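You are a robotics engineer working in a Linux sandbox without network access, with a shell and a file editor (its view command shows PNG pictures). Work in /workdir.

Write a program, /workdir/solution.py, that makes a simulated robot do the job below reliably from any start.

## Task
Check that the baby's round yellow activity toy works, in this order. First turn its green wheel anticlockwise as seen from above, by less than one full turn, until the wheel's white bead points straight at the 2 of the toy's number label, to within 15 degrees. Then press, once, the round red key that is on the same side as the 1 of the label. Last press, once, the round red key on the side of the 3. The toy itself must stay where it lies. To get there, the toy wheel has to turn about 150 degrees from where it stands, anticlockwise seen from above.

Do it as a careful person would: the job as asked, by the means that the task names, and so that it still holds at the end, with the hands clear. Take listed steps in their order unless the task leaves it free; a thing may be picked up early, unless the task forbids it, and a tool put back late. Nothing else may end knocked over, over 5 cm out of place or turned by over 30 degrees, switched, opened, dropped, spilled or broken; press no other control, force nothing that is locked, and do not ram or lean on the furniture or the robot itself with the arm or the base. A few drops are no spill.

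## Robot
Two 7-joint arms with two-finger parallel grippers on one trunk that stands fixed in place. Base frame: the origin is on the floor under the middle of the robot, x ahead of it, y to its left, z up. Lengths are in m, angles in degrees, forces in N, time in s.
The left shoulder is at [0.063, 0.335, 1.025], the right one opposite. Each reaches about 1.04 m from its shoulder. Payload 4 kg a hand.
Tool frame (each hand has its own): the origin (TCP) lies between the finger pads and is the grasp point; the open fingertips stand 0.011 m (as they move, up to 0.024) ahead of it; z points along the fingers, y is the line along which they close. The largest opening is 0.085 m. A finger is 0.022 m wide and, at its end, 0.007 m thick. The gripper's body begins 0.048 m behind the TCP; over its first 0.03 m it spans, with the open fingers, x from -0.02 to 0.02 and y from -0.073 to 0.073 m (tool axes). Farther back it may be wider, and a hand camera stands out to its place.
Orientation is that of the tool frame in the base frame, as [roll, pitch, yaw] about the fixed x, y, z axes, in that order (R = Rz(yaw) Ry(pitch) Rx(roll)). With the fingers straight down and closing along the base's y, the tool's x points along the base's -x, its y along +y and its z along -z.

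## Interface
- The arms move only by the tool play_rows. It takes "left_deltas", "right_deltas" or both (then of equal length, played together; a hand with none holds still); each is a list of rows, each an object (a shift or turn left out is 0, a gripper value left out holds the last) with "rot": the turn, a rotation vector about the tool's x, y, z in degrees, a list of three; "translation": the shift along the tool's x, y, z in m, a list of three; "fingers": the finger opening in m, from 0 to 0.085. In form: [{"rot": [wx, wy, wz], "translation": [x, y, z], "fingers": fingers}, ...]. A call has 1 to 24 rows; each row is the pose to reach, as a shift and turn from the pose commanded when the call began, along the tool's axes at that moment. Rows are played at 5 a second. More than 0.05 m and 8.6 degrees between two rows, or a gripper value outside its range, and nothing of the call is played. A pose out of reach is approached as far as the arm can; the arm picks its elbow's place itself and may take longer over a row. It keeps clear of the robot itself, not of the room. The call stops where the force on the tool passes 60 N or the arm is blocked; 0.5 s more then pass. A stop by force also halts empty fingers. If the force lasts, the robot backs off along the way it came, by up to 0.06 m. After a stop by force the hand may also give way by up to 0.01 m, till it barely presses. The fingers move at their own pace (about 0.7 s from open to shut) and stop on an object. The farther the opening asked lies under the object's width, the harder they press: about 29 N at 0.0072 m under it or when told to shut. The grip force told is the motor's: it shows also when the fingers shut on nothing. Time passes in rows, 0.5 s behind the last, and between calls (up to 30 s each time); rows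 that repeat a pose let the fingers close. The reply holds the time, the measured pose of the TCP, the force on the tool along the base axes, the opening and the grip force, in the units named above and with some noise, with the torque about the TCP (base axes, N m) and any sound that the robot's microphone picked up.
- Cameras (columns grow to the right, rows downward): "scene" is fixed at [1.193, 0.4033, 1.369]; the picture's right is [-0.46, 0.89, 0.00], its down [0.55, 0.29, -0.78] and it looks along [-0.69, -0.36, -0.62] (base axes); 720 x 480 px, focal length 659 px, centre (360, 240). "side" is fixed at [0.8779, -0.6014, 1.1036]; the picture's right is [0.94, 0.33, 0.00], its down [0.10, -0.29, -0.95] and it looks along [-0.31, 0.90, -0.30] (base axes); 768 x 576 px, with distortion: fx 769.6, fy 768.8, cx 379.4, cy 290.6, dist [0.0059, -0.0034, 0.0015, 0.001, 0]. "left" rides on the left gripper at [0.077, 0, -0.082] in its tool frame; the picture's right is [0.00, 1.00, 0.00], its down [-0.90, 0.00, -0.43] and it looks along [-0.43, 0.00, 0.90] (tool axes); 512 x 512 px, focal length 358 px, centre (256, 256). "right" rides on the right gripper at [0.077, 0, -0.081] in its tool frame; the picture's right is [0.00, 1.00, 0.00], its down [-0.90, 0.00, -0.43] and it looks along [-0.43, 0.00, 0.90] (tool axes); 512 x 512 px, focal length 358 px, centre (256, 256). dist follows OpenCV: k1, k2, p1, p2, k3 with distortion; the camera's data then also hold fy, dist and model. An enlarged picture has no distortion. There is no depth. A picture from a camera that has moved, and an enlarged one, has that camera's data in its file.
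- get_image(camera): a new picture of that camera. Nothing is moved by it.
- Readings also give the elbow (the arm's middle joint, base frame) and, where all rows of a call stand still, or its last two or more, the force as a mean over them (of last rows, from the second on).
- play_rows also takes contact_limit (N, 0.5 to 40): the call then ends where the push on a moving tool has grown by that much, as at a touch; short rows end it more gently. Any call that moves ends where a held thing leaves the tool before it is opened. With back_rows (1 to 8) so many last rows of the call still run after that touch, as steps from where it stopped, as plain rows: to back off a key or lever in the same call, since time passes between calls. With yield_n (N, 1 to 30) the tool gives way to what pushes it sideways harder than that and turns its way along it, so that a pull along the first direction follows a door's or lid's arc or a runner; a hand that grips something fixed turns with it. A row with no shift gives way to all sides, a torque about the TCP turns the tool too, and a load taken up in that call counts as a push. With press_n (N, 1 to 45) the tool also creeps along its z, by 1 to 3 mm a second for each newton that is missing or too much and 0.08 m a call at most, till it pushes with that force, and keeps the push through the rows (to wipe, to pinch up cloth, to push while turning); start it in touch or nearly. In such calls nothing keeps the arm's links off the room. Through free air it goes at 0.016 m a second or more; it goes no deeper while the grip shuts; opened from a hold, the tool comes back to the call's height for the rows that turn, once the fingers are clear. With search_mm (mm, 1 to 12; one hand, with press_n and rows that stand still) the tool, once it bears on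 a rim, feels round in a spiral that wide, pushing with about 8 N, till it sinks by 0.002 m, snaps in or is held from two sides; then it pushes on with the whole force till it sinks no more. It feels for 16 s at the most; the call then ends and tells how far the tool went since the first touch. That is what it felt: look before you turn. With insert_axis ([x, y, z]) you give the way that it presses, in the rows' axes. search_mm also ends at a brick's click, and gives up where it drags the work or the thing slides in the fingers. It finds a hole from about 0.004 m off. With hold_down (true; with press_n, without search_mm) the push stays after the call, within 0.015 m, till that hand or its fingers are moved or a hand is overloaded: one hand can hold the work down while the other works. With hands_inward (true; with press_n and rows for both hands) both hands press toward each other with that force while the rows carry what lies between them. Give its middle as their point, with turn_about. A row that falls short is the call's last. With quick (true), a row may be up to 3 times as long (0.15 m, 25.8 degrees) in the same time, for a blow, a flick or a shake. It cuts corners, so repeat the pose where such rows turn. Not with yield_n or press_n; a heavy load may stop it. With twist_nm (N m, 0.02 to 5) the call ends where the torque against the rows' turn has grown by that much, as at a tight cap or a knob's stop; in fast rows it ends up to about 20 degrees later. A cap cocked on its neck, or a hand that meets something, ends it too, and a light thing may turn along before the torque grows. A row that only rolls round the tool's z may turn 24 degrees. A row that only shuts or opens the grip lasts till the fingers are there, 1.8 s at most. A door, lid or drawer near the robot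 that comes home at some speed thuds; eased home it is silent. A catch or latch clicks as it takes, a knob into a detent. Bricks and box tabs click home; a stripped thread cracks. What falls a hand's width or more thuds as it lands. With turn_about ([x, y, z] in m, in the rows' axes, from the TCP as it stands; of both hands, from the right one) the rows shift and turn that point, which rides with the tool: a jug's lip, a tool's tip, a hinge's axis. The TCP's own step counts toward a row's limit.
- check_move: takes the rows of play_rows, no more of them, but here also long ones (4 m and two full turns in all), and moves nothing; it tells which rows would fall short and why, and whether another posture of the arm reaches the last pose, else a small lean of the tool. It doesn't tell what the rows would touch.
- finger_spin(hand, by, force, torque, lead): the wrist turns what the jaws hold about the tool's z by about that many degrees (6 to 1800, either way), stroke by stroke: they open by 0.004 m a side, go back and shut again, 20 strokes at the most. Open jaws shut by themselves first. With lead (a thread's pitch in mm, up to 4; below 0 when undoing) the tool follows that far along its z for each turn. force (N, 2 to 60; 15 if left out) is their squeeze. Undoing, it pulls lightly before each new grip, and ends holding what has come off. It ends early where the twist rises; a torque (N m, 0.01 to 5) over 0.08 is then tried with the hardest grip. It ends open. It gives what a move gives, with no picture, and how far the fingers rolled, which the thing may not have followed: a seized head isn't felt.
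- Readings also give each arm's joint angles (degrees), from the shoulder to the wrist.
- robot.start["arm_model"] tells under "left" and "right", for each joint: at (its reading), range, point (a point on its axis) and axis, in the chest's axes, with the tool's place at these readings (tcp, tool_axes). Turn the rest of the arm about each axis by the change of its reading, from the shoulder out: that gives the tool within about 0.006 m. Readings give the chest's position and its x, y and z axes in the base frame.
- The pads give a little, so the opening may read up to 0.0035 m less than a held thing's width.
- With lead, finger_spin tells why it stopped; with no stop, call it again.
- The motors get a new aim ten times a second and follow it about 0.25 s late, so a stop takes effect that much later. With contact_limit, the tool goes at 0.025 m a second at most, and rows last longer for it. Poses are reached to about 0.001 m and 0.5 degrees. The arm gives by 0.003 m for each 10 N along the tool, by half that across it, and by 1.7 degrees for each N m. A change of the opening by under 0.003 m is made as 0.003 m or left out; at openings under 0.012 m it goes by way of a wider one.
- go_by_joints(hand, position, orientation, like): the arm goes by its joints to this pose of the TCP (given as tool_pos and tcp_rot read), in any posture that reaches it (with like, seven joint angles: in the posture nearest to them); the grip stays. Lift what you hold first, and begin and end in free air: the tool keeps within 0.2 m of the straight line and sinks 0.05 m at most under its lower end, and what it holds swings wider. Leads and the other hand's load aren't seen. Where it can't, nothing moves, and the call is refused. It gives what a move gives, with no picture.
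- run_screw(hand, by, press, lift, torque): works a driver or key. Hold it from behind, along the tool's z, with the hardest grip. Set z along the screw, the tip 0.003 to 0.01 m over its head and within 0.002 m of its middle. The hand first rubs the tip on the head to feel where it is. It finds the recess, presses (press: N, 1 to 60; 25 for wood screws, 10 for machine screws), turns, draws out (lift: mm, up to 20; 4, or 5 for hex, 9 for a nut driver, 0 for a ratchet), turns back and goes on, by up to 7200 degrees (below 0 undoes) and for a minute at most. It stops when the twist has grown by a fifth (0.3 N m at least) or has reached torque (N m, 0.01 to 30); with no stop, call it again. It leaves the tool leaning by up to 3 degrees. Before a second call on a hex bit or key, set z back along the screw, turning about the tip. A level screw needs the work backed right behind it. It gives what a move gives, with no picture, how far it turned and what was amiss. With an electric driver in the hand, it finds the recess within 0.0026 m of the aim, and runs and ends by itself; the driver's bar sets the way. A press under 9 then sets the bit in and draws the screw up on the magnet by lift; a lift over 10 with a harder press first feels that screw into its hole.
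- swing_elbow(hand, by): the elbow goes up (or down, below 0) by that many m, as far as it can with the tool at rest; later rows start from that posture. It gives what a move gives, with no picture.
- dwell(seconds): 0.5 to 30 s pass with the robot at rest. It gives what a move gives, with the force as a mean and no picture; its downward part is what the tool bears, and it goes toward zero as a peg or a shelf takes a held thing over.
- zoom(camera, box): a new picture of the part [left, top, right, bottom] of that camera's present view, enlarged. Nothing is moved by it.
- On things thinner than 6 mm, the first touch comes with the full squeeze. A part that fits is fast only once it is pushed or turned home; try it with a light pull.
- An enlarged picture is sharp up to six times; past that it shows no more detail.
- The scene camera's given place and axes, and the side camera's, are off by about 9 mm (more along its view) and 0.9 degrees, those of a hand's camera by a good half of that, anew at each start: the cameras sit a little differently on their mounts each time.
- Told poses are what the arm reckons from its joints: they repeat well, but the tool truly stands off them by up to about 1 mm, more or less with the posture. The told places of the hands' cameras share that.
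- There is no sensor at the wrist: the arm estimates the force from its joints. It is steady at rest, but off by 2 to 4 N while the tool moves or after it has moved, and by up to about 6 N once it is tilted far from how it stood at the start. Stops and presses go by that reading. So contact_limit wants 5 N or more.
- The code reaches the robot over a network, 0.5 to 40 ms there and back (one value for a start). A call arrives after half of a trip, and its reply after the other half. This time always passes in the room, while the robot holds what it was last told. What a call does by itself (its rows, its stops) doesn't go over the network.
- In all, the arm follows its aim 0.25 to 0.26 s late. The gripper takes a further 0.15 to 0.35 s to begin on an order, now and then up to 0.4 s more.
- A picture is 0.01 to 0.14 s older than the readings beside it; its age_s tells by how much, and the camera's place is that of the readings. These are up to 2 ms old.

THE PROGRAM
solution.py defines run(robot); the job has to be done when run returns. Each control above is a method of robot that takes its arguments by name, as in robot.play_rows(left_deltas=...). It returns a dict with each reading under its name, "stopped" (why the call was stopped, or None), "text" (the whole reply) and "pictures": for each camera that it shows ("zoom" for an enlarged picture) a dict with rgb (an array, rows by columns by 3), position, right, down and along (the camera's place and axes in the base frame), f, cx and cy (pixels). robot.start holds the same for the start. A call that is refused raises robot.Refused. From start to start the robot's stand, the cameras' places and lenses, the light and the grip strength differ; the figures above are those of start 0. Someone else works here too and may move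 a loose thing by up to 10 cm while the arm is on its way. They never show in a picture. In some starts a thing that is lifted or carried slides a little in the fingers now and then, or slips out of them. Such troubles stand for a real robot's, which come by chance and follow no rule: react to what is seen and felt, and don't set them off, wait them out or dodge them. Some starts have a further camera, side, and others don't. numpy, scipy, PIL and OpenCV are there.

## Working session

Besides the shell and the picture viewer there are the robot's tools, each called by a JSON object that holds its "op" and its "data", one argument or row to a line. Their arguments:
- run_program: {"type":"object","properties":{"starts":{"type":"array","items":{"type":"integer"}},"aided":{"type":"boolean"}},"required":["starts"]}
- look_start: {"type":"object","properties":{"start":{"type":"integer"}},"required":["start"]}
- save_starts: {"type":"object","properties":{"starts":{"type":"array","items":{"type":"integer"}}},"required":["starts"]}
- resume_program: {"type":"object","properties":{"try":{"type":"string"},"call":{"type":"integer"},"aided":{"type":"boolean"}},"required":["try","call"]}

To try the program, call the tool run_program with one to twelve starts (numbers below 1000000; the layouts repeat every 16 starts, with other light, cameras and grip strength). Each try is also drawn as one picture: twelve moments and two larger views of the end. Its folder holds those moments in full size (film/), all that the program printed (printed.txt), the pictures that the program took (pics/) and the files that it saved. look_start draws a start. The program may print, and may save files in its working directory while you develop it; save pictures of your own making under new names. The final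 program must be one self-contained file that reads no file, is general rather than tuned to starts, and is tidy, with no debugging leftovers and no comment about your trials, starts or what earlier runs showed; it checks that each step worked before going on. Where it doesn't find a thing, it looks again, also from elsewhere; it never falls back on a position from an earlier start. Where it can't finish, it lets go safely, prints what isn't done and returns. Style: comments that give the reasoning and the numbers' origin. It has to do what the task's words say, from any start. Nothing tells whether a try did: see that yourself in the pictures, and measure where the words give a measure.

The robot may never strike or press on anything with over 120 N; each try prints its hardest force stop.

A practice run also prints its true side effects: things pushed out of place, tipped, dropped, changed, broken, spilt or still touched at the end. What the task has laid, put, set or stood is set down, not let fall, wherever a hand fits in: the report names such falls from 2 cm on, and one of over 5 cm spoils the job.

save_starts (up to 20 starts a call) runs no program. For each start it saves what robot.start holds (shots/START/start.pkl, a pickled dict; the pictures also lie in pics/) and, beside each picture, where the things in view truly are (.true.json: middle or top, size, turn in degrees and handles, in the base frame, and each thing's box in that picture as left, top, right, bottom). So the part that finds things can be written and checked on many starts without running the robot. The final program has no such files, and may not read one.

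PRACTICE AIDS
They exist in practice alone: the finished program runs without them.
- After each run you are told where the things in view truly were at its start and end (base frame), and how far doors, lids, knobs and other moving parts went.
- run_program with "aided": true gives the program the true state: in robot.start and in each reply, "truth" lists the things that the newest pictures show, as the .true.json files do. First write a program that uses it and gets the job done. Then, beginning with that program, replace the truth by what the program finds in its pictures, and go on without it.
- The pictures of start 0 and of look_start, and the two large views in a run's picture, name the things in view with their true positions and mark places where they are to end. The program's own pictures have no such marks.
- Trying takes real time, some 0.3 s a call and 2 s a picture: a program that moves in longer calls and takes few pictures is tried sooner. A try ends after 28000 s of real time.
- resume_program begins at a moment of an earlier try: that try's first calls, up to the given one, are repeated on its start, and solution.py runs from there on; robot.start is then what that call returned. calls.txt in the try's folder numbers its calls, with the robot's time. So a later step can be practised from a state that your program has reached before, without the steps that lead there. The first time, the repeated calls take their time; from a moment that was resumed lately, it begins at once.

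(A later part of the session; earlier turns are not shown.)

{"op": "run_program", "data": {
  "starts": [1,2,3,4,5,6,7,8,9,10,11,12],
  "aided": true
}}

```text
start 1: the program ran to its end; ended at 26 s after 21 calls; force stops 0; side effects: none; picture: runs/005_start1/film.png
truly, at the start (base frame, m): toy wheel middle [0.818, 0.0, 0.759], turned to 60.0 degrees (shut 0.0, open 180.0); left toy key middle [0.782, 0.045, 0.754], slid to -0.0 (shut 0.0, open 0.003); right toy key middle [0.782, -0.045, 0.754], slid to -0.0 (shut 0.0, open 0.003)
truly, at the end (base frame, m): toy wheel middle [0.818, 0.0, 0.759], turned to 60.0 degrees (shut 0.0, open 180.0); left toy key middle [0.782, 0.045, 0.754], slid to -0.0 (shut 0.0, open 0.003); right toy key middle [0.782, -0.045, 0.754], slid to -0.0 (shut 0.0, open 0.003); baby activity toy middle [0.82, 0.0, 0.736], turned -90.0 degrees
truly, parts that move: toy wheel turns from 0 (shut) to 180 (open) degrees: 60 at the start, 60 to 60 on the way, 60 at the end; left toy key slides from 0 (shut) to 3 (open) mm: -0 at the start, -0 to -0 on the way, -0 at the end; right toy key slides from 0 (shut) to 3 (open) mm: -0 at the start, -0 to -0 on the way, -0 at the end
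('baby activity toy', [0.82, 0.0, 0.736], -90.0)]
view 0 55 t 14.0 pos [0.7534 0.0276 0.8145] err mm [ 0.  -1.1  0.3] rot err [0.08 0.18 0.43] F [-0.9, 0.3, -1.5] T [-0.1, -0.24, -0.17] open 0.0851 0.1 q [13.8, 56.8, -15.5, 94.2, -15.0, -26.2, 24.8] stop None {}
    [('toy wheel', [0.818, 0.0, 0.759], 60.0), ('left toy key', [0.782, 0.045, 0.754], -0.0), ('right toy key', [0.782, -0.045, 0.754], -0.0), ('baby activity toy', [0.82, 0.0, 0.736], -90.0)]
view -35 35 t 16.2 pos [0.793  0.0397 0.835 ] err mm [-0.5 -1.  -0.1] rot err [ 0.04 -0.07  0.38] F [-0.3, -1.6, 0.2] T [0.29, -0.02, -0.1] open 0.0851 0.1 q [0.0, 66.2, -33.9, 52.7, 7.1, 40.7, 45.8] stop None {}
    [('toy wheel', [0.818, 0.0, 0.759], 60.0), ('left toy key', [0.782, 0.045, 0.754], -0.0), ('right toy key', [0.782, -0.045, 0.754], -0.0), ('baby activity toy', [0.82, 0.0, 0.736], -90.0)]
hover 25 t 18.6 pos [ 8.168e-01 -1.000e-04  7.998e-01] err mm [-0.3 -0.1  1.3] rot err [-0.16 -0.1   0.31] F [-1.0, -1.5, -1.5] T [0.22, -0.16, -0.02] open 0.0666 0.1 q [37.7, 67.4, 21.9, 50.2, -1.2, 34.2, -34.9] stop None {}
    [('toy wheel', [0.818, 0.0, 0.759], 60.0), ('left toy key', [0.782, 0.045, 0.754], -0.0), ('right toy key', [0.782, -0.045, 0.754], -0.0), ('baby activity toy', [0.82, 0.0, 0.736], -90.0)]
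hover -25 t 20.7 pos [8.172e-01 6.000e-04 7.991e-01] err mm [-0.2 -0.1  0.6] rot err [-0.33 -0.08  0.31] F [0.0, -1.1, 0.1] T [0.15, -0.09, -0.08] open 0.0666 0.0 q [8.3, 69.3, -25.0, 48.8, 4.9, 34.3, 33.8] stop None {}
    [('toy wheel', [0.818, 0.0, 0.759], 60.0), ('left toy key', [0.782, 0.045, 0.754], -0.0), ('right toy key', [0.782, -0.045, 0.754], -0.0), ('baby activity toy', [0.82, 0.0, 0.736], -90.0)]
straddle t 22.6 pos [8.178e-01 7.000e-04 7.779e-01] err mm [0.4 0.  0.4] rot err [-0.39 -0.01  0.35] F [0.0, -0.9, 1.1] T [0.17, -0.01, -0.12] open 0.0666 0.1 q [8.3, 71.1, -25.1, 48.7, 5.0, 32.7, 34.3] stop None {}
    [('toy wheel', [0.818, 0.0, 0.759], 60.0), ('left toy key', [0.782, 0.045, 0.754], -0.0), ('right toy key', [0.782, -0.045, 0.754], -0.0), ('baby activity toy', [0.82, 0.0, 0.736], -90.0)]
key t 26.2 pos [0.778  0.0467 0.8111] err mm [ 0.3 -0.2  1.1] rot err [-0.03  0.34  0.31] F [-1.2, -0.5, -0.4] T [0.03, -0.22, -0.04] open 0.0 24.2 q [19.3, 56.1, -2.8, 72.2, 0.8, 17.1, 2.7] stop None {}
    [('toy wheel', [0.818, 0.0, 0.759], 60.0), ('left toy key', [0.782, 0.045, 0.754], -0.0), ('right toy key', [0.782, -0.045, 0.754], -0.0), ('baby activity toy', [0.82, 0.0, 0.736], -90.0)]

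start 2: the program ran to its end; ended at 27 s after 21 calls; force stops 0; side effects: none; picture: runs/005_start2/film.png
truly, at the start (base frame, m): toy wheel middle [0.868, 0.0, 0.759], turned to 60.0 degrees (shut 0.0, open 180.0); left toy key middle [0.832, 0.045, 0.754], slid to -0.0 (shut 0.0, open 0.003); right toy key middle [0.832, -0.045, 0.754], slid to -0.0 (shut 0.0, open 0.003)
truly, at the end (base frame, m): toy wheel middle [0.868, 0.0, 0.759], turned to 60.0 degrees (shut 0.0, open 180.0); left toy key middle [0.832, 0.045, 0.754], slid to -0.0 (shut 0.0, open 0.003); right toy key middle [0.832, -0.045, 0.754], slid to -0.0 (shut 0.0, open 0.003); baby activity toy middle [0.87, 0.0, 0.736], turned -90.0 degrees
truly, parts that move: toy wheel turns from 0 (shut) to 180 (open) degrees: 60 at the start, 60 to 60 on the way, 60 at the end; left toy key slides from 0 (shut) to 3 (open) mm: -0 at the start, -0 to -0 on the way, -0 at the end; right toy key slides from 0 (shut) to 3 (open) mm: -0 at the start, -0 to -0 on the way, -0 at the end
 -0.045, 0.754], -0.0), ('baby activity toy', [0.87, 0.0, 0.736], -90.0)]
view 0 55 t 14.5 pos [0.8031 0.0255 0.8153] err mm [ 0.4 -1.7  1.1] rot err [-0.11 -0.28  0.39] F [-2.2, 3.0, -2.2] T [-0.65, -0.16, -0.19] open 0.0851 0.1 q [18.2, 59.2, -7.0, 84.1, -9.9, -18.8, 14.5] stop None {}
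    [('toy wheel', [0.868, 0.0, 0.759], 60.0), ('left toy key', [0.832, 0.045, 0.754], -0.0), ('right toy key', [0.832, -0.045, 0.754], -0.0), ('baby activity toy', [0.87, 0.0, 0.736], -90.0)]
view -35 35 t 17.4 pos [0.8438 0.0404 0.836 ] err mm [1.3 0.3 0.9] rot err [-0.04 -0.31  0.37] F [-0.5, 1.3, -0.8] T [-0.45, -0.15, -0.03] open 0.0851 0.1 q [3.7, 73.5, -33.9, 33.4, 8.0, 51.2, 46.5] stop None {}
    [('toy wheel', [0.868, 0.0, 0.759], 60.0), ('left toy key', [0.832, 0.045, 0.754], -0.0), ('right toy key', [0.832, -0.045, 0.754], -0.0), ('baby activity toy', [0.87, 0.0, 0.736], -90.0)]
hover 25 t 19.8 pos [ 8.674e-01 -5.000e-04  7.986e-01] err mm [ 0.3 -0.5  0.1] rot err [ 0.01 -0.2   0.19] F [0.9, 0.7, -0.5] T [-0.26, 0.35, 0.04] open 0.0666 0.1 q [30.7, 76.2, 12.5, 27.6, 8.9, 46.8, -38.0] stop None {}
    [('toy wheel', [0.868, 0.0, 0.759], 60.0), ('left toy key', [0.832, 0.045, 0.754], -0.0), ('right toy key', [0.832, -0.045, 0.754], -0.0), ('baby activity toy', [0.87, 0.0, 0.736], -90.0)]
hover -25 t 21.9 pos [0.8686 0.0009 0.7994] err mm [1.2 0.2 0.9] rot err [ 0.02 -0.32  0.17] F [-0.7, 1.0, 0.1] T [-0.39, -0.1, 0.12] open 0.0666 0.1 q [11.5, 78.2, -24.7, 25.7, 5.4, 47.4, 34.5] stop None {}
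    [('toy wheel', [0.868, 0.0, 0.759], 60.0), ('left toy key', [0.832, 0.045, 0.754], -0.0), ('right toy key', [0.832, -0.045, 0.754], -0.0), ('baby activity toy', [0.87, 0.0, 0.736], -90.0)]
straddle t 23.3 pos [0.8678 0.0009 0.7778] err mm [0.4 0.2 0.3] rot err [ 0.04 -0.19  0.21] F [-2.6, 1.5, -0.8] T [-0.5, -0.39, 0.12] open 0.0666 0.0 q [11.4, 79.6, -24.7, 26.7, 5.3, 45.2, 35.0] stop None {}
    [('toy wheel', [0.868, 0.0, 0.759], 60.0), ('left toy key', [0.832, 0.045, 0.754], -0.0), ('right toy key', [0.832, -0.045, 0.754], -0.0), ('baby activity toy', [0.87, 0.0, 0.736], -90.0)]
key t 27.3 pos [0.8282 0.0461 0.81  ] err mm [ 0.6 -0.7  0. ] rot err [ 0.04 -0.34  0.21] F [-0.9, 1.0, -0.8] T [-0.23, -0.12, 0.1] open 0.0 19.2 q [17.6, 61.9, -4.9, 59.1, 5.5, 23.9, -0.5] stop None {}
    [('toy wheel', [0.868, 0.0, 0.759], 60.0), ('left toy key', [0.832, 0.045, 0.754], -0.0), ('right toy key', [0.832, -0.045, 0.754], -0.0), ('baby activity toy', [0.87, 0.0, 0.736], -90.0)]

start 3: the program ran to its end; ended at 27 s after 21 calls; force stops 0; side effects: none; picture: runs/005_start3/film.png
truly, at the start (base frame, m): toy wheel middle [0.868, 0.05, 0.759], turned to 60.0 degrees (shut 0.0, open 180.0); left toy key middle [0.832, 0.095, 0.754], slid to -0.0 (shut 0.0, open 0.003); right toy key middle [0.832, 0.005, 0.754], slid to -0.0 (shut 0.0, open 0.003)
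truly, at the end (base frame, m): toy wheel middle [0.868, 0.05, 0.759], turned to 60.0 degrees (shut 0.0, open 180.0); left toy key middle [0.832, 0.095, 0.754], slid to -0.0 (shut 0.0, open 0.003); right toy key middle [0.832, 0.005, 0.754], slid to -0.0 (shut 0.0, open 0.003); baby activity toy middle [0.87, 0.05, 0.736], turned -90.0 degrees
truly, parts that move: toy wheel turns from 0 (shut) to 180 (open) degrees: 60 at the start, 60 to 60 on the way, 60 at the end; left toy key slides from 0 (shut) to 3 (open) mm: -0 at the start, -0 to -0 on the way, -0 at the end; right toy key slides from 0 (shut) to 3 (open) mm: -0 at the start, -0 to -0 on the way, -0 at the end
0.005, 0.754], -0.0), ('baby activity toy', [0.87, 0.05, 0.736], -90.0)]
view 0 55 t 14.0 pos [0.8014 0.0724 0.8148] err mm [ 0.  -1.2  0.6] rot err [-0.05  0.02  0.31] F [0.1, 1.4, -1.2] T [-0.17, -0.22, -0.07] open 0.0852 0.0 q [12.0, 58.3, -12.0, 88.1, -13.8, -21.8, 21.6] stop None {}
    [('toy wheel', [0.868, 0.05, 0.759], 60.0), ('left toy key', [0.832, 0.095, 0.754], -0.0), ('right toy key', [0.832, 0.005, 0.754], -0.0), ('baby activity toy', [0.87, 0.05, 0.736], -90.0)]
view -35 35 t 16.6 pos [0.8405 0.089  0.8371] err mm [0.1 0.3 2. ] rot err [-0.02 -0.32  0.17] F [0.3, 1.7, -0.3] T [-0.21, -0.08, -0.2] open 0.0852 0.0 q [-1.6, 70.1, -33.7, 41.8, 7.2, 46.8, 46.5] stop None {}
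    [('toy wheel', [0.868, 0.05, 0.759], 60.0), ('left toy key', [0.832, 0.095, 0.754], -0.0), ('right toy key', [0.832, 0.005, 0.754], -0.0), ('baby activity toy', [0.87, 0.05, 0.736], -90.0)]
hover 25 t 19.0 pos [0.867  0.0495 0.8001] err mm [-0.1 -0.4  1.6] rot err [ 0.18 -0.18  0.01] F [-0.2, 1.1, -1.9] T [-0.3, -0.3, -0.14] open 0.0664 0.0 q [29.8, 71.9, 16.7, 37.9, 4.9, 41.1, -37.0] stop None {}
    [('toy wheel', [0.868, 0.05, 0.759], 60.0), ('left toy key', [0.832, 0.095, 0.754], -0.0), ('right toy key', [0.832, 0.005, 0.754], -0.0), ('baby activity toy', [0.87, 0.05, 0.736], -90.0)]
hover -25 t 21.2 pos [0.8672 0.0507 0.7993] err mm [-0.2  0.1  0.8] rot err [ 0.12 -0.12 -0.09] F [-0.5, -0.1, -1.6] T [-0.1, -0.14, 0.02] open 0.0664 0.0 q [6.5, 74.1, -24.6, 36.3, 5.2, 41.6, 34.2] stop None {}
    [('toy wheel', [0.868, 0.05, 0.759], 60.0), ('left toy key', [0.832, 0.095, 0.754], -0.0), ('right toy key', [0.832, 0.005, 0.754], -0.0), ('baby activity toy', [0.87, 0.05, 0.736], -90.0)]
straddle t 22.4 pos [0.8672 0.0504 0.7788] err mm [-0.2 -0.2  1.3] rot err [ 0.18 -0.17  0.07] F [-0.2, -0.2, -0.4] T [0.03, -0.12, 0.07] open 0.0664 0.1 q [6.5, 75.6, -24.6, 36.7, 5.2, 39.7, 34.7] stop None {}
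    [('toy wheel', [0.868, 0.05, 0.759], 60.0), ('left toy key', [0.832, 0.095, 0.754], -0.0), ('right toy key', [0.832, 0.005, 0.754], -0.0), ('baby activity toy', [0.87, 0.05, 0.736], -90.0)]
key t 26.6 pos [0.8274 0.0964 0.8106] err mm [-0.1 -0.2  0.6] rot err [ 0.11  0.07 -0.25] F [1.8, 0.4, -0.7] T [0.02, -0.03, -0.17] open 0.0 16.8 q [14.1, 59.8, -4.5, 63.6, 3.6, 21.8, 1.7] stop None {}
    [('toy wheel', [0.868, 0.05, 0.759], 60.0), ('left toy key', [0.832, 0.095, 0.754], -0.0), ('right toy key', [0.832, 0.005, 0.754], -0.0), ('baby activity toy', [0.87, 0.05, 0.736], -90.0)]

start 4: the program ran to its end; ended at 26 s after 21 calls; force stops 0; side effects: none; picture: runs/005_start4/film.png
truly, at the start (base frame, m): toy wheel middle [0.818, 0.0, 0.759], turned to 60.0 degrees (shut 0.0, open 180.0); left toy key middle [0.782, 0.045, 0.754], slid to -0.0 (shut 0.0, open 0.003); right toy key middle [0.782, -0.045, 0.754], slid to -0.0 (shut 0.0, open 0.003); baby activity toy middle [0.82, 0.0, 0.736], turned -90.0 degrees
truly, at the end (base frame, m): toy wheel middle [0.818, 0.0, 0.759], turned to 60.0 degrees (shut 0.0, open 180.0); left toy key middle [0.782, 0.045, 0.754], slid to -0.0 (shut 0.0, open 0.003); right toy key middle [0.782, -0.045, 0.754], slid to -0.0 (shut 0.0, open 0.003); baby activity toy middle [0.82, 0.0, 0.736], turned -90.0 degrees
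truly, parts that move: toy wheel turns from 0 (shut) to 180 (open) degrees: 60 at the start, 60 to 60 on the way, 60 at the end; left toy key slides from 0 (shut) to 3 (open) mm: -0 at the start, -0 to -0 on the way, -0 at the end; right toy key slides from 0 (shut) to 3 (open) mm: -0 at the start, -0 to -0 on the way, -0 at the end
 0.754], -0.0), ('baby activity toy', [0.82, 0.0, 0.736], -90.0)]
view 0 55 t 14.1 pos [0.7531 0.0284 0.8132] err mm [-0.3 -0.3 -1. ] rot err [-0.03 -0.21  0.21] F [1.2, 1.3, -0.4] T [-0.34, 0.04, -0.04] open 0.0851 0.1 q [26.2, 55.4, 4.7, 95.1, 5.4, -25.8, -7.9] stop None {}
    [('toy wheel', [0.818, 0.0, 0.759], 60.0), ('left toy key', [0.782, 0.045, 0.754], -0.0), ('right toy key', [0.782, -0.045, 0.754], -0.0), ('baby activity toy', [0.82, 0.0, 0.736], -90.0)]
view -35 35 t 15.9 pos [0.7927 0.0401 0.8354] err mm [-0.8 -0.6  0.3] rot err [ 0.04 -0.26 -0.1 ] F [-0.2, 0.0, -1.3] T [-0.15, 0.01, 0.08] open 0.0851 0.1 q [-3.6, 69.3, -46.3, 52.6, 23.7, 42.2, 37.7] stop None {}
    [('toy wheel', [0.818, 0.0, 0.759], 60.0), ('left toy key', [0.782, 0.045, 0.754], -0.0), ('right toy key', [0.782, -0.045, 0.754], -0.0), ('baby activity toy', [0.82, 0.0, 0.736], -90.0)]
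hover 25 t 18.3 pos [8.178e-01 4.000e-04 7.981e-01] err mm [ 0.7  0.4 -0.4] rot err [0.25 0.01 0.5 ] F [0.9, -0.2, 0.3] T [-0.19, 0.21, 0.15] open 0.0664 0.1 q [33.2, 67.0, 9.2, 49.1, 17.5, 35.6, -44.9] stop None {}
    [('toy wheel', [0.818, 0.0, 0.759], 60.0), ('left toy key', [0.782, 0.045, 0.754], -0.0), ('right toy key', [0.782, -0.045, 0.754], -0.0), ('baby activity toy', [0.82, 0.0, 0.736], -90.0)]
hover -25 t 20.5 pos [0.8184 0.0012 0.7981] err mm [ 1.   0.5 -0.4] rot err [ 0.18 -0.06  0.24] F [0.9, -0.3, -0.1] T [0.03, 0.04, 0.09] open 0.0664 0.1 q [5.3, 71.6, -36.0, 47.9, 21.8, 36.0, 25.0] stop None {}
    [('toy wheel', [0.818, 0.0, 0.759], 60.0), ('left toy key', [0.782, 0.045, 0.754], -0.0), ('right toy key', [0.782, -0.045, 0.754], -0.0), ('baby activity toy', [0.82, 0.0, 0.736], -90.0)]
straddle t 22.4 pos [8.184e-01 4.000e-04 7.784e-01] err mm [ 1.  -0.3  0.9] rot err [ 0.18 -0.06  0.34] F [-0.4, 0.1, -1.3] T [-0.36, -0.05, 0.05] open 0.0664 0.1 q [5.5, 73.3, -35.6, 47.9, 21.9, 34.4, 25.4] stop None {}
    [('toy wheel', [0.818, 0.0, 0.759], 60.0), ('left toy key', [0.782, 0.045, 0.754], -0.0), ('right toy key', [0.782, -0.045, 0.754], -0.0), ('baby activity toy', [0.82, 0.0, 0.736], -90.0)]
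key t 26.4 pos [0.7783 0.0474 0.811 ] err mm [0.6 0.5 1. ] rot err [-0.04 -0.09  0.33] F [-0.1, -1.4, -0.4] T [0.05, -0.2, 0.08] open 0.0 18.7 q [15.8, 56.6, -9.9, 72.5, 19.0, 17.0, -11.5] stop None {}
    [('toy wheel', [0.818, 0.0, 0.759], 60.0), ('left toy key', [0.782, 0.045, 0.754], -0.0), ('right toy key', [0.782, -0.045, 0.754], -0.0), ('baby activity toy', [0.82, 0.0, 0.736], -90.0)]

start 5: the program ran to its end; ended at 26 s after 21 calls; force stops 0; side effects: none; picture: runs/005_start5/film.png
truly, at the start (base frame, m): toy wheel middle [0.868, 0.0, 0.759], turned to 60.0 degrees (shut 0.0, open 180.0); left toy key middle [0.832, 0.045, 0.754], slid to -0.0 (shut 0.0, open 0.003); right toy key middle [0.832, -0.045, 0.754], slid to -0.0 (shut 0.0, open 0.003); baby activity toy middle [0.87, 0.0, 0.736], turned -90.0 degrees
truly, at the end (base frame, m): toy wheel middle [0.868, 0.0, 0.759], turned to 60.0 degrees (shut 0.0, open 180.0); left toy key middle [0.832, 0.045, 0.754], slid to -0.0 (shut 0.0, open 0.003); right toy key middle [0.832, -0.045, 0.754], slid to -0.0 (shut 0.0, open 0.003); baby activity toy middle [0.87, 0.0, 0.736], turned -90.0 degrees
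truly, parts that move: toy wheel turns from 0 (shut) to 180 (open) degrees: 60 at the start, 60 to 60 on the way, 60 at the end; left toy key slides from 0 (shut) to 3 (open) mm: -0 at the start, -0 to -0 on the way, -0 at the end; right toy key slides from 0 (shut) to 3 (open) mm: -0 at the start, -0 to -0 on the way, -0 at the end
-0.045, 0.754], -0.0), ('baby activity toy', [0.87, 0.0, 0.736], -90.0)]
view 0 55 t 14.0 pos [0.8022 0.0278 0.8142] err mm [-0.5  0.6 -0. ] rot err [-0.2  -0.03  0.05] F [-1.9, -1.5, 1.0] T [0.24, 0.18, 0.4] open 0.0853 0.1 q [16.9, 59.3, -8.6, 84.3, -9.6, -18.7, 15.7] stop None {}
    [('toy wheel', [0.868, 0.0, 0.759], 60.0), ('left toy key', [0.832, 0.045, 0.754], -0.0), ('right toy key', [0.832, -0.045, 0.754], -0.0), ('baby activity toy', [0.87, 0.0, 0.736], -90.0)]
view -35 35 t 16.1 pos [0.8431 0.0402 0.8346] err mm [ 0.6  0.1 -0.5] rot err [ 0.   -0.   -0.11] F [-0.6, -1.5, 0.5] T [0.05, 0.03, 0.11] open 0.0853 0.0 q [3.4, 74.3, -36.6, 32.3, 10.9, 52.4, 46.0] stop None {}
    [('toy wheel', [0.868, 0.0, 0.759], 60.0), ('left toy key', [0.832, 0.045, 0.754], -0.0), ('right toy key', [0.832, -0.045, 0.754], -0.0), ('baby activity toy', [0.87, 0.0, 0.736], -90.0)]
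hover 25 t 18.5 pos [8.680e-01 7.000e-04 7.987e-01] err mm [0.9 0.7 0.2] rot err [ 0.08  0.1  -0.05] F [-0.3, -1.9, 0.2] T [0.34, -0.03, 0.41] open 0.0665 0.0 q [29.8, 76.3, 9.0, 26.8, 12.5, 47.6, -38.3] stop None {}
    [('toy wheel', [0.868, 0.0, 0.759], 60.0), ('left toy key', [0.832, 0.045, 0.754], -0.0), ('right toy key', [0.832, -0.045, 0.754], -0.0), ('baby activity toy', [0.87, 0.0, 0.736], -90.0)]
hover -25 t 20.6 pos [8.681e-01 8.000e-04 7.992e-01] err mm [0.7 0.1 0.7] rot err [-0.2  -0.07  0.04] F [-1.1, -0.8, 0.8] T [0.04, -0.09, 0.14] open 0.0665 0.0 q [11.0, 78.5, -27.4, 25.6, 8.3, 47.7, 33.8] stop None {}
    [('toy wheel', [0.868, 0.0, 0.759], 60.0), ('left toy key', [0.832, 0.045, 0.754], -0.0), ('right toy key', [0.832, -0.045, 0.754], -0.0), ('baby activity toy', [0.87, 0.0, 0.736], -90.0)]
straddle t 21.8 pos [0.8683 0.0016 0.7781] err mm [0.9 0.9 0.6] rot err [-0.2  -0.07  0.24] F [-1.4, -1.3, 0.4] T [0.03, -0.14, 0.23] open 0.0665 0.1 q [10.9, 80.1, -27.4, 26.1, 8.2, 45.8, 34.4] stop None {}
    [('toy wheel', [0.868, 0.0, 0.759], 60.0), ('left toy key', [0.832, 0.045, 0.754], -0.0), ('right toy key', [0.832, -0.045, 0.754], -0.0), ('baby activity toy', [0.87, 0.0, 0.736], -90.0)]
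key t 25.5 pos [0.8285 0.047  0.8098] err mm [ 0.9  0.2 -0.2] rot err [ 0.04  0.09 -0.41] F [0.1, -2.7, -1.1] T [0.34, 0.05, 0.35] open 0.0 26.5 q [16.2, 62.3, -7.6, 58.4, 8.9, 24.8, -1.5] stop None {}
    [('toy wheel', [0.868, 0.0, 0.759], 60.0), ('left toy key', [0.832, 0.045, 0.754], -0.0), ('right toy key', [0.832, -0.045, 0.754], -0.0), ('baby activity toy', [0.87, 0.0, 0.736], -90.0)]

start 6: the program ran to its end; ended at 24 s after 21 calls; force stops 0; side effects: none; picture: runs/005_start6/film.png
truly, at the start (base frame, m): toy wheel middle [0.868, 0.05, 0.759], turned to 60.0 degrees (shut 0.0, open 180.0); left toy key middle [0.832, 0.095, 0.754], slid to -0.0 (shut 0.0, open 0.003); right toy key middle [0.832, 0.005, 0.754], slid to -0.0 (shut 0.0, open 0.003)
truly, at the end (base frame, m): toy wheel middle [0.868, 0.05, 0.759], turned to 60.0 degrees (shut 0.0, open 180.0); left toy key middle [0.832, 0.095, 0.754], slid to -0.0 (shut 0.0, open 0.003); right toy key middle [0.832, 0.005, 0.754], slid to -0.0 (shut 0.0, open 0.003); baby activity toy middle [0.87, 0.05, 0.736], turned -90.0 degrees
truly, parts that move: toy wheel turns from 0 (shut) to 180 (open) degrees: 60 at the start, 60 to 60 on the way, 60 at the end; left toy key slides from 0 (shut) to 3 (open) mm: -0 at the start, -0 to -0 on the way, -0 at the end; right toy key slides from 0 (shut) to 3 (open) mm: -0 at the start, -0 to -0 on the way, -0 at the end
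t toy key', [0.832, 0.005, 0.754], -0.0), ('baby activity toy', [0.87, 0.05, 0.736], -90.0)]
view 0 55 t 13.0 pos [0.8008 0.0725 0.8168] err mm [-0.6 -1.1  2.6] rot err [ 0.3  -0.   -0.19] F [0.5, 0.9, -0.4] T [0.02, 0.1, -0.1] open 0.0852 0.1 q [11.3, 58.1, -12.7, 88.2, -13.9, -21.4, 23.0] stop None {}
    [('toy wheel', [0.868, 0.05, 0.759], 60.0), ('left toy key', [0.832, 0.095, 0.754], -0.0), ('right toy key', [0.832, 0.005, 0.754], -0.0), ('baby activity toy', [0.87, 0.05, 0.736], -90.0)]
view -35 35 t 14.9 pos [0.8406 0.0885 0.8355] err mm [ 0.2 -0.2  0.4] rot err [ 0.37  0.16 -0.35] F [2.2, -0.2, -0.1] T [0.2, 0.4, -0.03] open 0.0852 0.1 q [-1.1, 70.6, -33.2, 40.3, 6.8, 48.3, 47.0] stop None {}
    [('toy wheel', [0.868, 0.05, 0.759], 60.0), ('left toy key', [0.832, 0.095, 0.754], -0.0), ('right toy key', [0.832, 0.005, 0.754], -0.0), ('baby activity toy', [0.87, 0.05, 0.736], -90.0)]
hover 25 t 17.2 pos [0.8666 0.0501 0.7981] err mm [-0.5  0.2 -0.4] rot err [ 0.23  0.22 -0.03] F [0.4, 0.1, 0.5] T [0.02, 0.16, 0.0] open 0.0664 0.1 q [29.7, 72.2, 16.8, 37.4, 4.2, 41.7, -36.5] stop None {}
    [('toy wheel', [0.868, 0.05, 0.759], 60.0), ('left toy key', [0.832, 0.095, 0.754], -0.0), ('right toy key', [0.832, 0.005, 0.754], -0.0), ('baby activity toy', [0.87, 0.05, 0.736], -90.0)]
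hover -25 t 19.3 pos [0.8671 0.0512 0.7985] err mm [-0.3  0.6  0. ] rot err [ 0.19 -0.04  0.01] F [1.3, 0.7, 0.7] T [0.08, 0.42, -0.11] open 0.0664 0.1 q [6.6, 74.2, -24.3, 35.9, 4.9, 42.0, 34.4] stop None {}
    [('toy wheel', [0.868, 0.05, 0.759], 60.0), ('left toy key', [0.832, 0.095, 0.754], -0.0), ('right toy key', [0.832, 0.005, 0.754], -0.0), ('baby activity toy', [0.87, 0.05, 0.736], -90.0)]
straddle t 20.4 pos [0.8674 0.0509 0.7769] err mm [ 0.   0.3 -0.6] rot err [0.13 0.01 0.05] F [2.2, 0.7, -0.1] T [0.1, 0.41, -0.26] open 0.0664 0.0 q [6.5, 75.9, -24.3, 36.2, 4.8, 40.1, 34.9] stop None {}
    [('toy wheel', [0.868, 0.05, 0.759], 60.0), ('left toy key', [0.832, 0.095, 0.754], -0.0), ('right toy key', [0.832, 0.005, 0.754], -0.0), ('baby activity toy', [0.87, 0.05, 0.736], -90.0)]
key t 23.9 pos [0.8277 0.0972 0.8103] err mm [0.2 0.6 0.3] rot err [-0.08  0.03 -0.26] F [1.7, -0.5, 0.1] T [0.19, 0.35, -0.04] open 0.0 21.4 q [13.8, 59.9, -4.7, 63.8, 3.2, 21.5, 2.3] stop None {}
    [('toy wheel', [0.868, 0.05, 0.759], 60.0), ('left toy key', [0.832, 0.095, 0.754], -0.0), ('right toy key', [0.832, 0.005, 0.754], -0.0), ('baby activity toy', [0.87, 0.05, 0.736], -90.0)]

start 7: the program ran to its end; ended at 26 s after 21 calls; force stops 0; side effects: none; picture: runs/005_start7/film.png
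truly, at the start (base frame, m): toy wheel middle [0.818, 0.0, 0.759], turned to 60.0 degrees (shut 0.0, open 180.0); left toy key middle [0.782, 0.045, 0.754], slid to -0.0 (shut 0.0, open 0.003); right toy key middle [0.782, -0.045, 0.754], slid to -0.0 (shut 0.0, open 0.003); baby activity toy middle [0.82, 0.0, 0.736], turned -90.0 degrees
truly, at the end (base frame, m): toy wheel middle [0.818, 0.0, 0.759], turned to 60.0 degrees (shut 0.0, open 180.0); left toy key middle [0.782, 0.045, 0.754], slid to -0.0 (shut 0.0, open 0.003); right toy key middle [0.782, -0.045, 0.754], slid to -0.0 (shut 0.0, open 0.003); baby activity toy middle [0.82, 0.0, 0.736], turned -90.0 degrees
truly, parts that move: toy wheel turns from 0 (shut) to 180 (open) degrees: 60 at the start, 60 to 60 on the way, 60 at the end; left toy key slides from 0 (shut) to 3 (open) mm: -0 at the start, -0 to -0 on the way, -0 at the end; right toy key slides from 0 (shut) to 3 (open) mm: -0 at the start, -0 to -0 on the way, -0 at the end
toy', [0.82, 0.0, 0.736], -90.0)]
view 0 55 t 14.1 pos [ 0.7533 -0.0283  0.8131] err mm [-0.1  0.4 -1.1] rot err [-0.05 -0.02 -0.11] F [-0.1, -1.2, -0.9] T [0.06, -0.15, 0.28] open 0.0851 0.1 q [-8.4, 74.3, -59.5, 93.4, -36.8, -44.0, 80.9] stop None {}
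    [('toy wheel', [0.818, 0.0, 0.759], 60.0), ('left toy key', [0.782, 0.045, 0.754], -0.0), ('right toy key', [0.782, -0.045, 0.754], -0.0), ('baby activity toy', [0.82, 0.0, 0.736], -90.0)]
view -35 35 t 15.9 pos [0.7719 0.0093 0.8335] err mm [ 0.5  0.2 -1.6] rot err [ 0.08  0.39 -0.23] F [1.4, -0.4, -1.1] T [-0.16, 0.05, 0.28] open 0.0851 0.0 q [15.9, 74.3, -61.4, 51.8, -85.6, -70.5, 98.5] stop None {}
    [('toy wheel', [0.818, 0.0, 0.759], 60.0), ('left toy key', [0.782, 0.045, 0.754], -0.0), ('right toy key', [0.782, -0.045, 0.754], -0.0), ('baby activity toy', [0.82, 0.0, 0.736], -90.0)]
hover 25 t 19.1 pos [ 8.148e-01 -5.000e-04  8.013e-01] err mm [-2.6  0.2  2.8] rot err [-0.13  0.01 -4.48] F [0.0, -1.3, 0.1] T [0.11, -0.1, 0.31] open 0.0664 0.0 q [-2.4, 87.1, -86.7, 50.8, -91.5, -54.5, 175.3] stop None {}
    [('toy wheel', [0.818, 0.0, 0.759], 60.0), ('left toy key', [0.782, 0.045, 0.754], -0.0), ('right toy key', [0.782, -0.045, 0.754], -0.0), ('baby activity toy', [0.82, 0.0, 0.736], -90.0)]
hover -25 t 21.3 pos [ 8.148e-01 -4.000e-04  8.014e-01] err mm [-2.3 -0.4  2.9] rot err [-0.17 -0.09 -4.44] F [0.4, 0.5, -1.2] T [-0.22, -0.07, -0.01] open 0.0664 0.1 q [13.2, 82.0, -71.5, 45.9, -75.5, -68.2, 109.3] stop None {}
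    [('toy wheel', [0.818, 0.0, 0.759], 60.0), ('left toy key', [0.782, 0.045, 0.754], -0.0), ('right toy key', [0.782, -0.045, 0.754], -0.0), ('baby activity toy', [0.82, 0.0, 0.736], -90.0)]
straddle t 22.5 pos [0.8148 0.     0.7794] err mm [-2.3 -0.   1.9] rot err [-0.09 -0.1  -4.38] F [1.4, 0.7, -0.8] T [-0.11, 0.05, 0.14] open 0.0664 0.0 q [13.1, 84.2, -72.2, 46.1, -73.1, -67.5, 108.2] stop None {}
    [('toy wheel', [0.818, 0.0, 0.759], 60.0), ('left toy key', [0.782, 0.045, 0.754], -0.0), ('right toy key', [0.782, -0.045, 0.754], -0.0), ('baby activity toy', [0.82, 0.0, 0.736], -90.0)]
key t 26.1 pos [0.7789 0.0465 0.8126] err mm [1.2 3.4 2.6] rot err [ 0.15  0.06 -4.61] F [0.3, -0.4, -0.5] T [-0.08, -0.08, 0.3] open 0.0 25.0 q [6.4, 81.4, -77.3, 59.0, -76.5, -60.1, 126.7] stop None {}
    [('toy wheel', [0.818, 0.0, 0.759], 60.0), ('left toy key', [0.782, 0.045, 0.754], -0.0), ('right toy key', [0.782, -0.045, 0.754], -0.0), ('baby activity toy', [0.82, 0.0, 0.736], -90.0)]

start 8: the program ran to its end; ended at 25 s after 21 calls; force stops 0; side effects: none; picture: runs/005_start8/film.png
truly, at the start (base frame, m): toy wheel middle [0.868, 0.0, 0.759], turned to 60.0 degrees (shut 0.0, open 180.0); left toy key middle [0.832, 0.045, 0.754], slid to -0.0 (shut 0.0, open 0.003); right toy key middle [0.832, -0.045, 0.754], slid to -0.0 (shut 0.0, open 0.003)
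truly, at the end (base frame, m): toy wheel middle [0.868, 0.0, 0.759], turned to 60.0 degrees (shut 0.0, open 180.0); left toy key middle [0.832, 0.045, 0.754], slid to -0.0 (shut 0.0, open 0.003); right toy key middle [0.832, -0.045, 0.754], slid to -0.0 (shut 0.0, open 0.003); baby activity toy middle [0.87, 0.0, 0.736], turned -90.0 degrees
truly, parts that move: toy wheel turns from 0 (shut) to 180 (open) degrees: 60 at the start, 60 to 60 on the way, 60 at the end; left toy key slides from 0 (shut) to 3 (open) mm: -0 at the start, -0 to -0 on the way, -0 at the end; right toy key slides from 0 (shut) to 3 (open) mm: -0 at the start, -0 to -0 on the way, -0 at the end
 ('baby activity toy', [0.87, 0.0, 0.736], -90.0)]
view 0 55 t 13.5 pos [ 0.8031 -0.0281  0.815 ] err mm [ 0.4 -0.9  0.8] rot err [ 0.12  0.16 -0.15] F [-0.1, 0.6, 1.9] T [-0.01, 0.33, 0.0] open 0.0853 0.1 q [-0.7, 68.0, -43.1, 83.2, -39.9, -29.8, 71.2] stop None {}
    [('toy wheel', [0.868, 0.0, 0.759], 60.0), ('left toy key', [0.832, 0.045, 0.754], -0.0), ('right toy key', [0.832, -0.045, 0.754], -0.0), ('baby activity toy', [0.87, 0.0, 0.736], -90.0)]
view -35 35 t 15.5 pos [0.8206 0.0101 0.8349] err mm [-1.  -0.1 -0.2] rot err [0.39 0.22 0.03] F [1.7, 0.3, 2.8] T [-0.04, 0.46, -0.08] open 0.0853 0.0 q [22.4, 75.0, -45.4, 34.3, -103.2, -64.3, 110.8] stop None {}
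    [('toy wheel', [0.868, 0.0, 0.759], 60.0), ('left toy key', [0.832, 0.045, 0.754], -0.0), ('right toy key', [0.832, -0.045, 0.754], -0.0), ('baby activity toy', [0.87, 0.0, 0.736], -90.0)]
hover 25 t 17.8 pos [0.8594 0.001  0.8056] err mm [-8.   1.7  7.1] rot err [  0.37   0.2  -10.71] F [-1.6, 0.4, 1.4] T [-0.12, 0.08, -0.15] open 0.0664 0.1 q [4.1, 85.2, -79.4, 36.7, -99.4, -52.5, 175.9] stop None {}
    [('toy wheel', [0.868, 0.0, 0.759], 60.0), ('left toy key', [0.832, 0.045, 0.754], -0.0), ('right toy key', [0.832, -0.045, 0.754], -0.0), ('baby activity toy', [0.87, 0.0, 0.736], -90.0)]
hover -25 t 19.9 pos [0.8584 0.0021 0.8052] err mm [-8.7  2.1  6.7] rot err [  0.31   0.46 -11.12] F [-0.4, 0.8, 3.1] T [0.03, 0.35, -0.24] open 0.0664 0.1 q [26.7, 85.4, -58.8, 12.0, -93.4, -67.2, 123.4] stop None {}
    [('toy wheel', [0.868, 0.0, 0.759], 60.0), ('left toy key', [0.832, 0.045, 0.754], -0.0), ('right toy key', [0.832, -0.045, 0.754], -0.0), ('baby activity toy', [0.87, 0.0, 0.736], -90.0)]
straddle t 21.2 pos [0.859  0.002  0.7847] err mm [-8.1  2.   7.2] rot err [  0.2    0.27 -10.98] F [0.1, 1.6, 2.5] T [-0.17, 0.36, -0.34] open 0.0664 0.0 q [26.4, 86.8, -58.4, 12.9, -92.8, -65.6, 121.9] stop None {}
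    [('toy wheel', [0.868, 0.0, 0.759], 60.0), ('left toy key', [0.832, 0.045, 0.754], -0.0), ('right toy key', [0.832, -0.045, 0.754], -0.0), ('baby activity toy', [0.87, 0.0, 0.736], -90.0)]
key t 25.3 pos [0.8278 0.0518 0.8166] err mm [0.2 8.6 6.6] rot err [  0.37  -0.1  -11.16] F [-0.1, 0.5, 2.9] T [-0.19, 0.36, -0.15] open 0.0 18.4 q [15.4, 78.9, -62.1, 40.6, -92.5, -55.5, 130.3] stop None {}
    [('toy wheel', [0.868, 0.0, 0.759], 60.0), ('left toy key', [0.832, 0.045, 0.754], -0.0), ('right toy key', [0.832, -0.045, 0.754], -0.0), ('baby activity toy', [0.87, 0.0, 0.736], -90.0)]

start 9: the program ran to its end; ended at 26 s after 21 calls; force stops 0; side effects: none; picture: runs/005_start9/film.png
truly, at the start (base frame, m): toy wheel middle [0.818, 0.0, 0.759], turned to 60.0 degrees (shut 0.0, open 180.0); left toy key middle [0.782, 0.045, 0.754], slid to -0.0 (shut 0.0, open 0.003); right toy key middle [0.782, -0.045, 0.754], slid to -0.0 (shut 0.0, open 0.003); baby activity toy middle [0.82, 0.0, 0.736], turned -90.0 degrees
truly, at the end (base frame, m): toy wheel middle [0.818, 0.0, 0.759], turned to 60.0 degrees (shut 0.0, open 180.0); left toy key middle [0.782, 0.045, 0.754], slid to -0.0 (shut 0.0, open 0.003); right toy key middle [0.782, -0.045, 0.754], slid to -0.0 (shut 0.0, open 0.003); baby activity toy middle [0.82, 0.0, 0.736], turned -90.0 degrees
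truly, parts that move: toy wheel turns from 0 (shut) to 180 (open) degrees: 60 at the start, 60 to 60 on the way, 60 at the end; left toy key slides from 0 (shut) to 3 (open) mm: -0 at the start, -0 to -0 on the way, -0 at the end; right toy key slides from 0 (shut) to 3 (open) mm: -0 at the start, -0 to -0 on the way, -0 at the end
, -0.045, 0.754], -0.0), ('baby activity toy', [0.82, 0.0, 0.736], -90.0)]
view 0 55 t 13.5 pos [0.7528 0.0268 0.8154] err mm [-0.6 -1.9  1.2] rot err [-0.28 -0.21  0.18] F [1.3, -1.2, 1.1] T [0.01, 0.39, 0.05] open 0.0851 0.1 q [25.9, 55.2, 4.2, 95.1, 5.1, -25.7, -7.4] stop None {}
    [('toy wheel', [0.818, 0.0, 0.759], 60.0), ('left toy key', [0.782, 0.045, 0.754], -0.0), ('right toy key', [0.782, -0.045, 0.754], -0.0), ('baby activity toy', [0.82, 0.0, 0.736], -90.0)]
view -35 35 t 15.3 pos [0.7933 0.0405 0.8345] err mm [-0.2 -0.2 -0.6] rot err [-0.09 -0.24 -0.36] F [1.4, -1.0, 0.0] T [0.03, 0.28, 0.08] open 0.0851 0.1 q [-3.7, 69.5, -46.3, 52.2, 23.2, 42.5, 38.6] stop None {}
    [('toy wheel', [0.818, 0.0, 0.759], 60.0), ('left toy key', [0.782, 0.045, 0.754], -0.0), ('right toy key', [0.782, -0.045, 0.754], -0.0), ('baby activity toy', [0.82, 0.0, 0.736], -90.0)]
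hover 25 t 17.7 pos [8.182e-01 1.000e-04 7.992e-01] err mm [1.1 0.1 0.7] rot err [-0.16 -0.3   0.11] F [0.1, -0.4, 0.1] T [0.08, 0.11, 0.03] open 0.0664 0.0 q [33.2, 66.7, 9.6, 49.9, 16.9, 34.5, -44.5] stop None {}
    [('toy wheel', [0.818, 0.0, 0.759], 60.0), ('left toy key', [0.782, 0.045, 0.754], -0.0), ('right toy key', [0.782, -0.045, 0.754], -0.0), ('baby activity toy', [0.82, 0.0, 0.736], -90.0)]
hover -25 t 20.1 pos [0.818  0.0013 0.7979] err mm [ 0.6  0.6 -0.6] rot err [-0.02 -0.13 -0.22] F [1.1, -1.9, -0.7] T [0.16, 0.2, 0.1] open 0.0664 0.0 q [5.1, 71.7, -36.2, 48.1, 21.5, 35.8, 25.8] stop None {}
    [('toy wheel', [0.818, 0.0, 0.759], 60.0), ('left toy key', [0.782, 0.045, 0.754], -0.0), ('right toy key', [0.782, -0.045, 0.754], -0.0), ('baby activity toy', [0.82, 0.0, 0.736], -90.0)]
straddle t 21.2 pos [8.180e-01 1.000e-04 7.778e-01] err mm [ 0.6 -0.6  0.3] rot err [-0.1  -0.19 -0.12] F [1.0, -1.2, 0.8] T [0.09, 0.26, 0.1] open 0.0664 0.1 q [5.2, 73.3, -35.8, 48.3, 21.6, 33.9, 26.1] stop None {}
    [('toy wheel', [0.818, 0.0, 0.759], 60.0), ('left toy key', [0.782, 0.045, 0.754], -0.0), ('right toy key', [0.782, -0.045, 0.754], -0.0), ('baby activity toy', [0.82, 0.0, 0.736], -90.0)]
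key t 26.1 pos [0.7786 0.0467 0.8104] err mm [ 0.9 -0.2  0.4] rot err [ 0.18 -0.19 -0.1 ] F [0.1, -1.6, 0.0] T [0.04, 0.09, 0.24] open 0.0 21.5 q [15.2, 56.8, -11.1, 72.3, 21.4, 17.1, -12.9] stop None {}
    [('toy wheel', [0.818, 0.0, 0.759], 60.0), ('left toy key', [0.782, 0.045, 0.754], -0.0), ('right toy key', [0.782, -0.045, 0.754], -0.0), ('baby activity toy', [0.82, 0.0, 0.736], -90.0)]

start 10: the program ran to its end; ended at 29 s after 21 calls; force stops 0; side effects: none; picture: runs/005_start10/film.png
truly, at the start (base frame, m): toy wheel middle [0.868, 0.0, 0.759], turned to 60.0 degrees (shut 0.0, open 180.0); left toy key middle [0.832, 0.045, 0.754], slid to -0.0 (shut 0.0, open 0.003); right toy key middle [0.832, -0.045, 0.754], slid to -0.0 (shut 0.0, open 0.003)
truly, at the end (base frame, m): toy wheel middle [0.868, 0.0, 0.759], turned to 60.0 degrees (shut 0.0, open 180.0); left toy key middle [0.832, 0.045, 0.754], slid to -0.0 (shut 0.0, open 0.003); right toy key middle [0.832, -0.045, 0.754], slid to -0.0 (shut 0.0, open 0.003); baby activity toy middle [0.87, 0.0, 0.736], turned -90.0 degrees
truly, parts that move: toy wheel turns from 0 (shut) to 180 (open) degrees: 60 at the start, 60 to 60 on the way, 60 at the end; left toy key slides from 0 (shut) to 3 (open) mm: -0 at the start, -0 to -0 on the way, -0 at the end; right toy key slides from 0 (shut) to 3 (open) mm: -0 at the start, -0 to -0 on the way, -0 at the end
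], -0.0), ('baby activity toy', [0.87, 0.0, 0.736], -90.0)]
view 0 55 t 16.1 pos [0.8024 0.0248 0.8141] err mm [-0.3 -2.4 -0.1] rot err [0.14 0.05 0.36] F [0.3, -0.1, 1.0] T [-0.04, 0.23, -0.01] open 0.0853 0.1 q [18.4, 59.2, -6.9, 84.0, -10.1, -18.4, 14.8] stop None {}
    [('toy wheel', [0.868, 0.0, 0.759], 60.0), ('left toy key', [0.832, 0.045, 0.754], -0.0), ('right toy key', [0.832, -0.045, 0.754], -0.0), ('baby activity toy', [0.87, 0.0, 0.736], -90.0)]
view -35 35 t 18.8 pos [0.8426 0.0407 0.8339] err mm [ 0.1  0.6 -1.2] rot err [-0.    0.19  0.18] F [0.3, -0.4, -0.3] T [0.1, 0.06, 0.03] open 0.0853 0.1 q [3.2, 74.3, -37.1, 32.6, 11.6, 52.2, 45.4] stop None {}
    [('toy wheel', [0.868, 0.0, 0.759], 60.0), ('left toy key', [0.832, 0.045, 0.754], -0.0), ('right toy key', [0.832, -0.045, 0.754], -0.0), ('baby activity toy', [0.87, 0.0, 0.736], -90.0)]
hover 25 t 21.3 pos [ 8.670e-01 -3.000e-04  7.979e-01] err mm [-0.1 -0.3 -0.6] rot err [-0.07 -0.3   0.54] F [0.8, -0.1, 0.4] T [0.05, 0.26, 0.0] open 0.0662 0.1 q [30.1, 76.1, 9.1, 27.7, 13.1, 46.9, -39.7] stop None {}
    [('toy wheel', [0.868, 0.0, 0.759], 60.0), ('left toy key', [0.832, 0.045, 0.754], -0.0), ('right toy key', [0.832, -0.045, 0.754], -0.0), ('baby activity toy', [0.87, 0.0, 0.736], -90.0)]
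hover -25 t 23.6 pos [8.674e-01 6.000e-04 7.986e-01] err mm [ 0.  -0.1  0.1] rot err [ 0.06 -0.06  0.45] F [-0.9, -0.8, 0.7] T [0.14, 0.0, 0.03] open 0.0662 0.0 q [11.0, 78.3, -27.5, 26.3, 9.0, 47.2, 33.0] stop None {}
    [('toy wheel', [0.868, 0.0, 0.759], 60.0), ('left toy key', [0.832, 0.045, 0.754], -0.0), ('right toy key', [0.832, -0.045, 0.754], -0.0), ('baby activity toy', [0.87, 0.0, 0.736], -90.0)]
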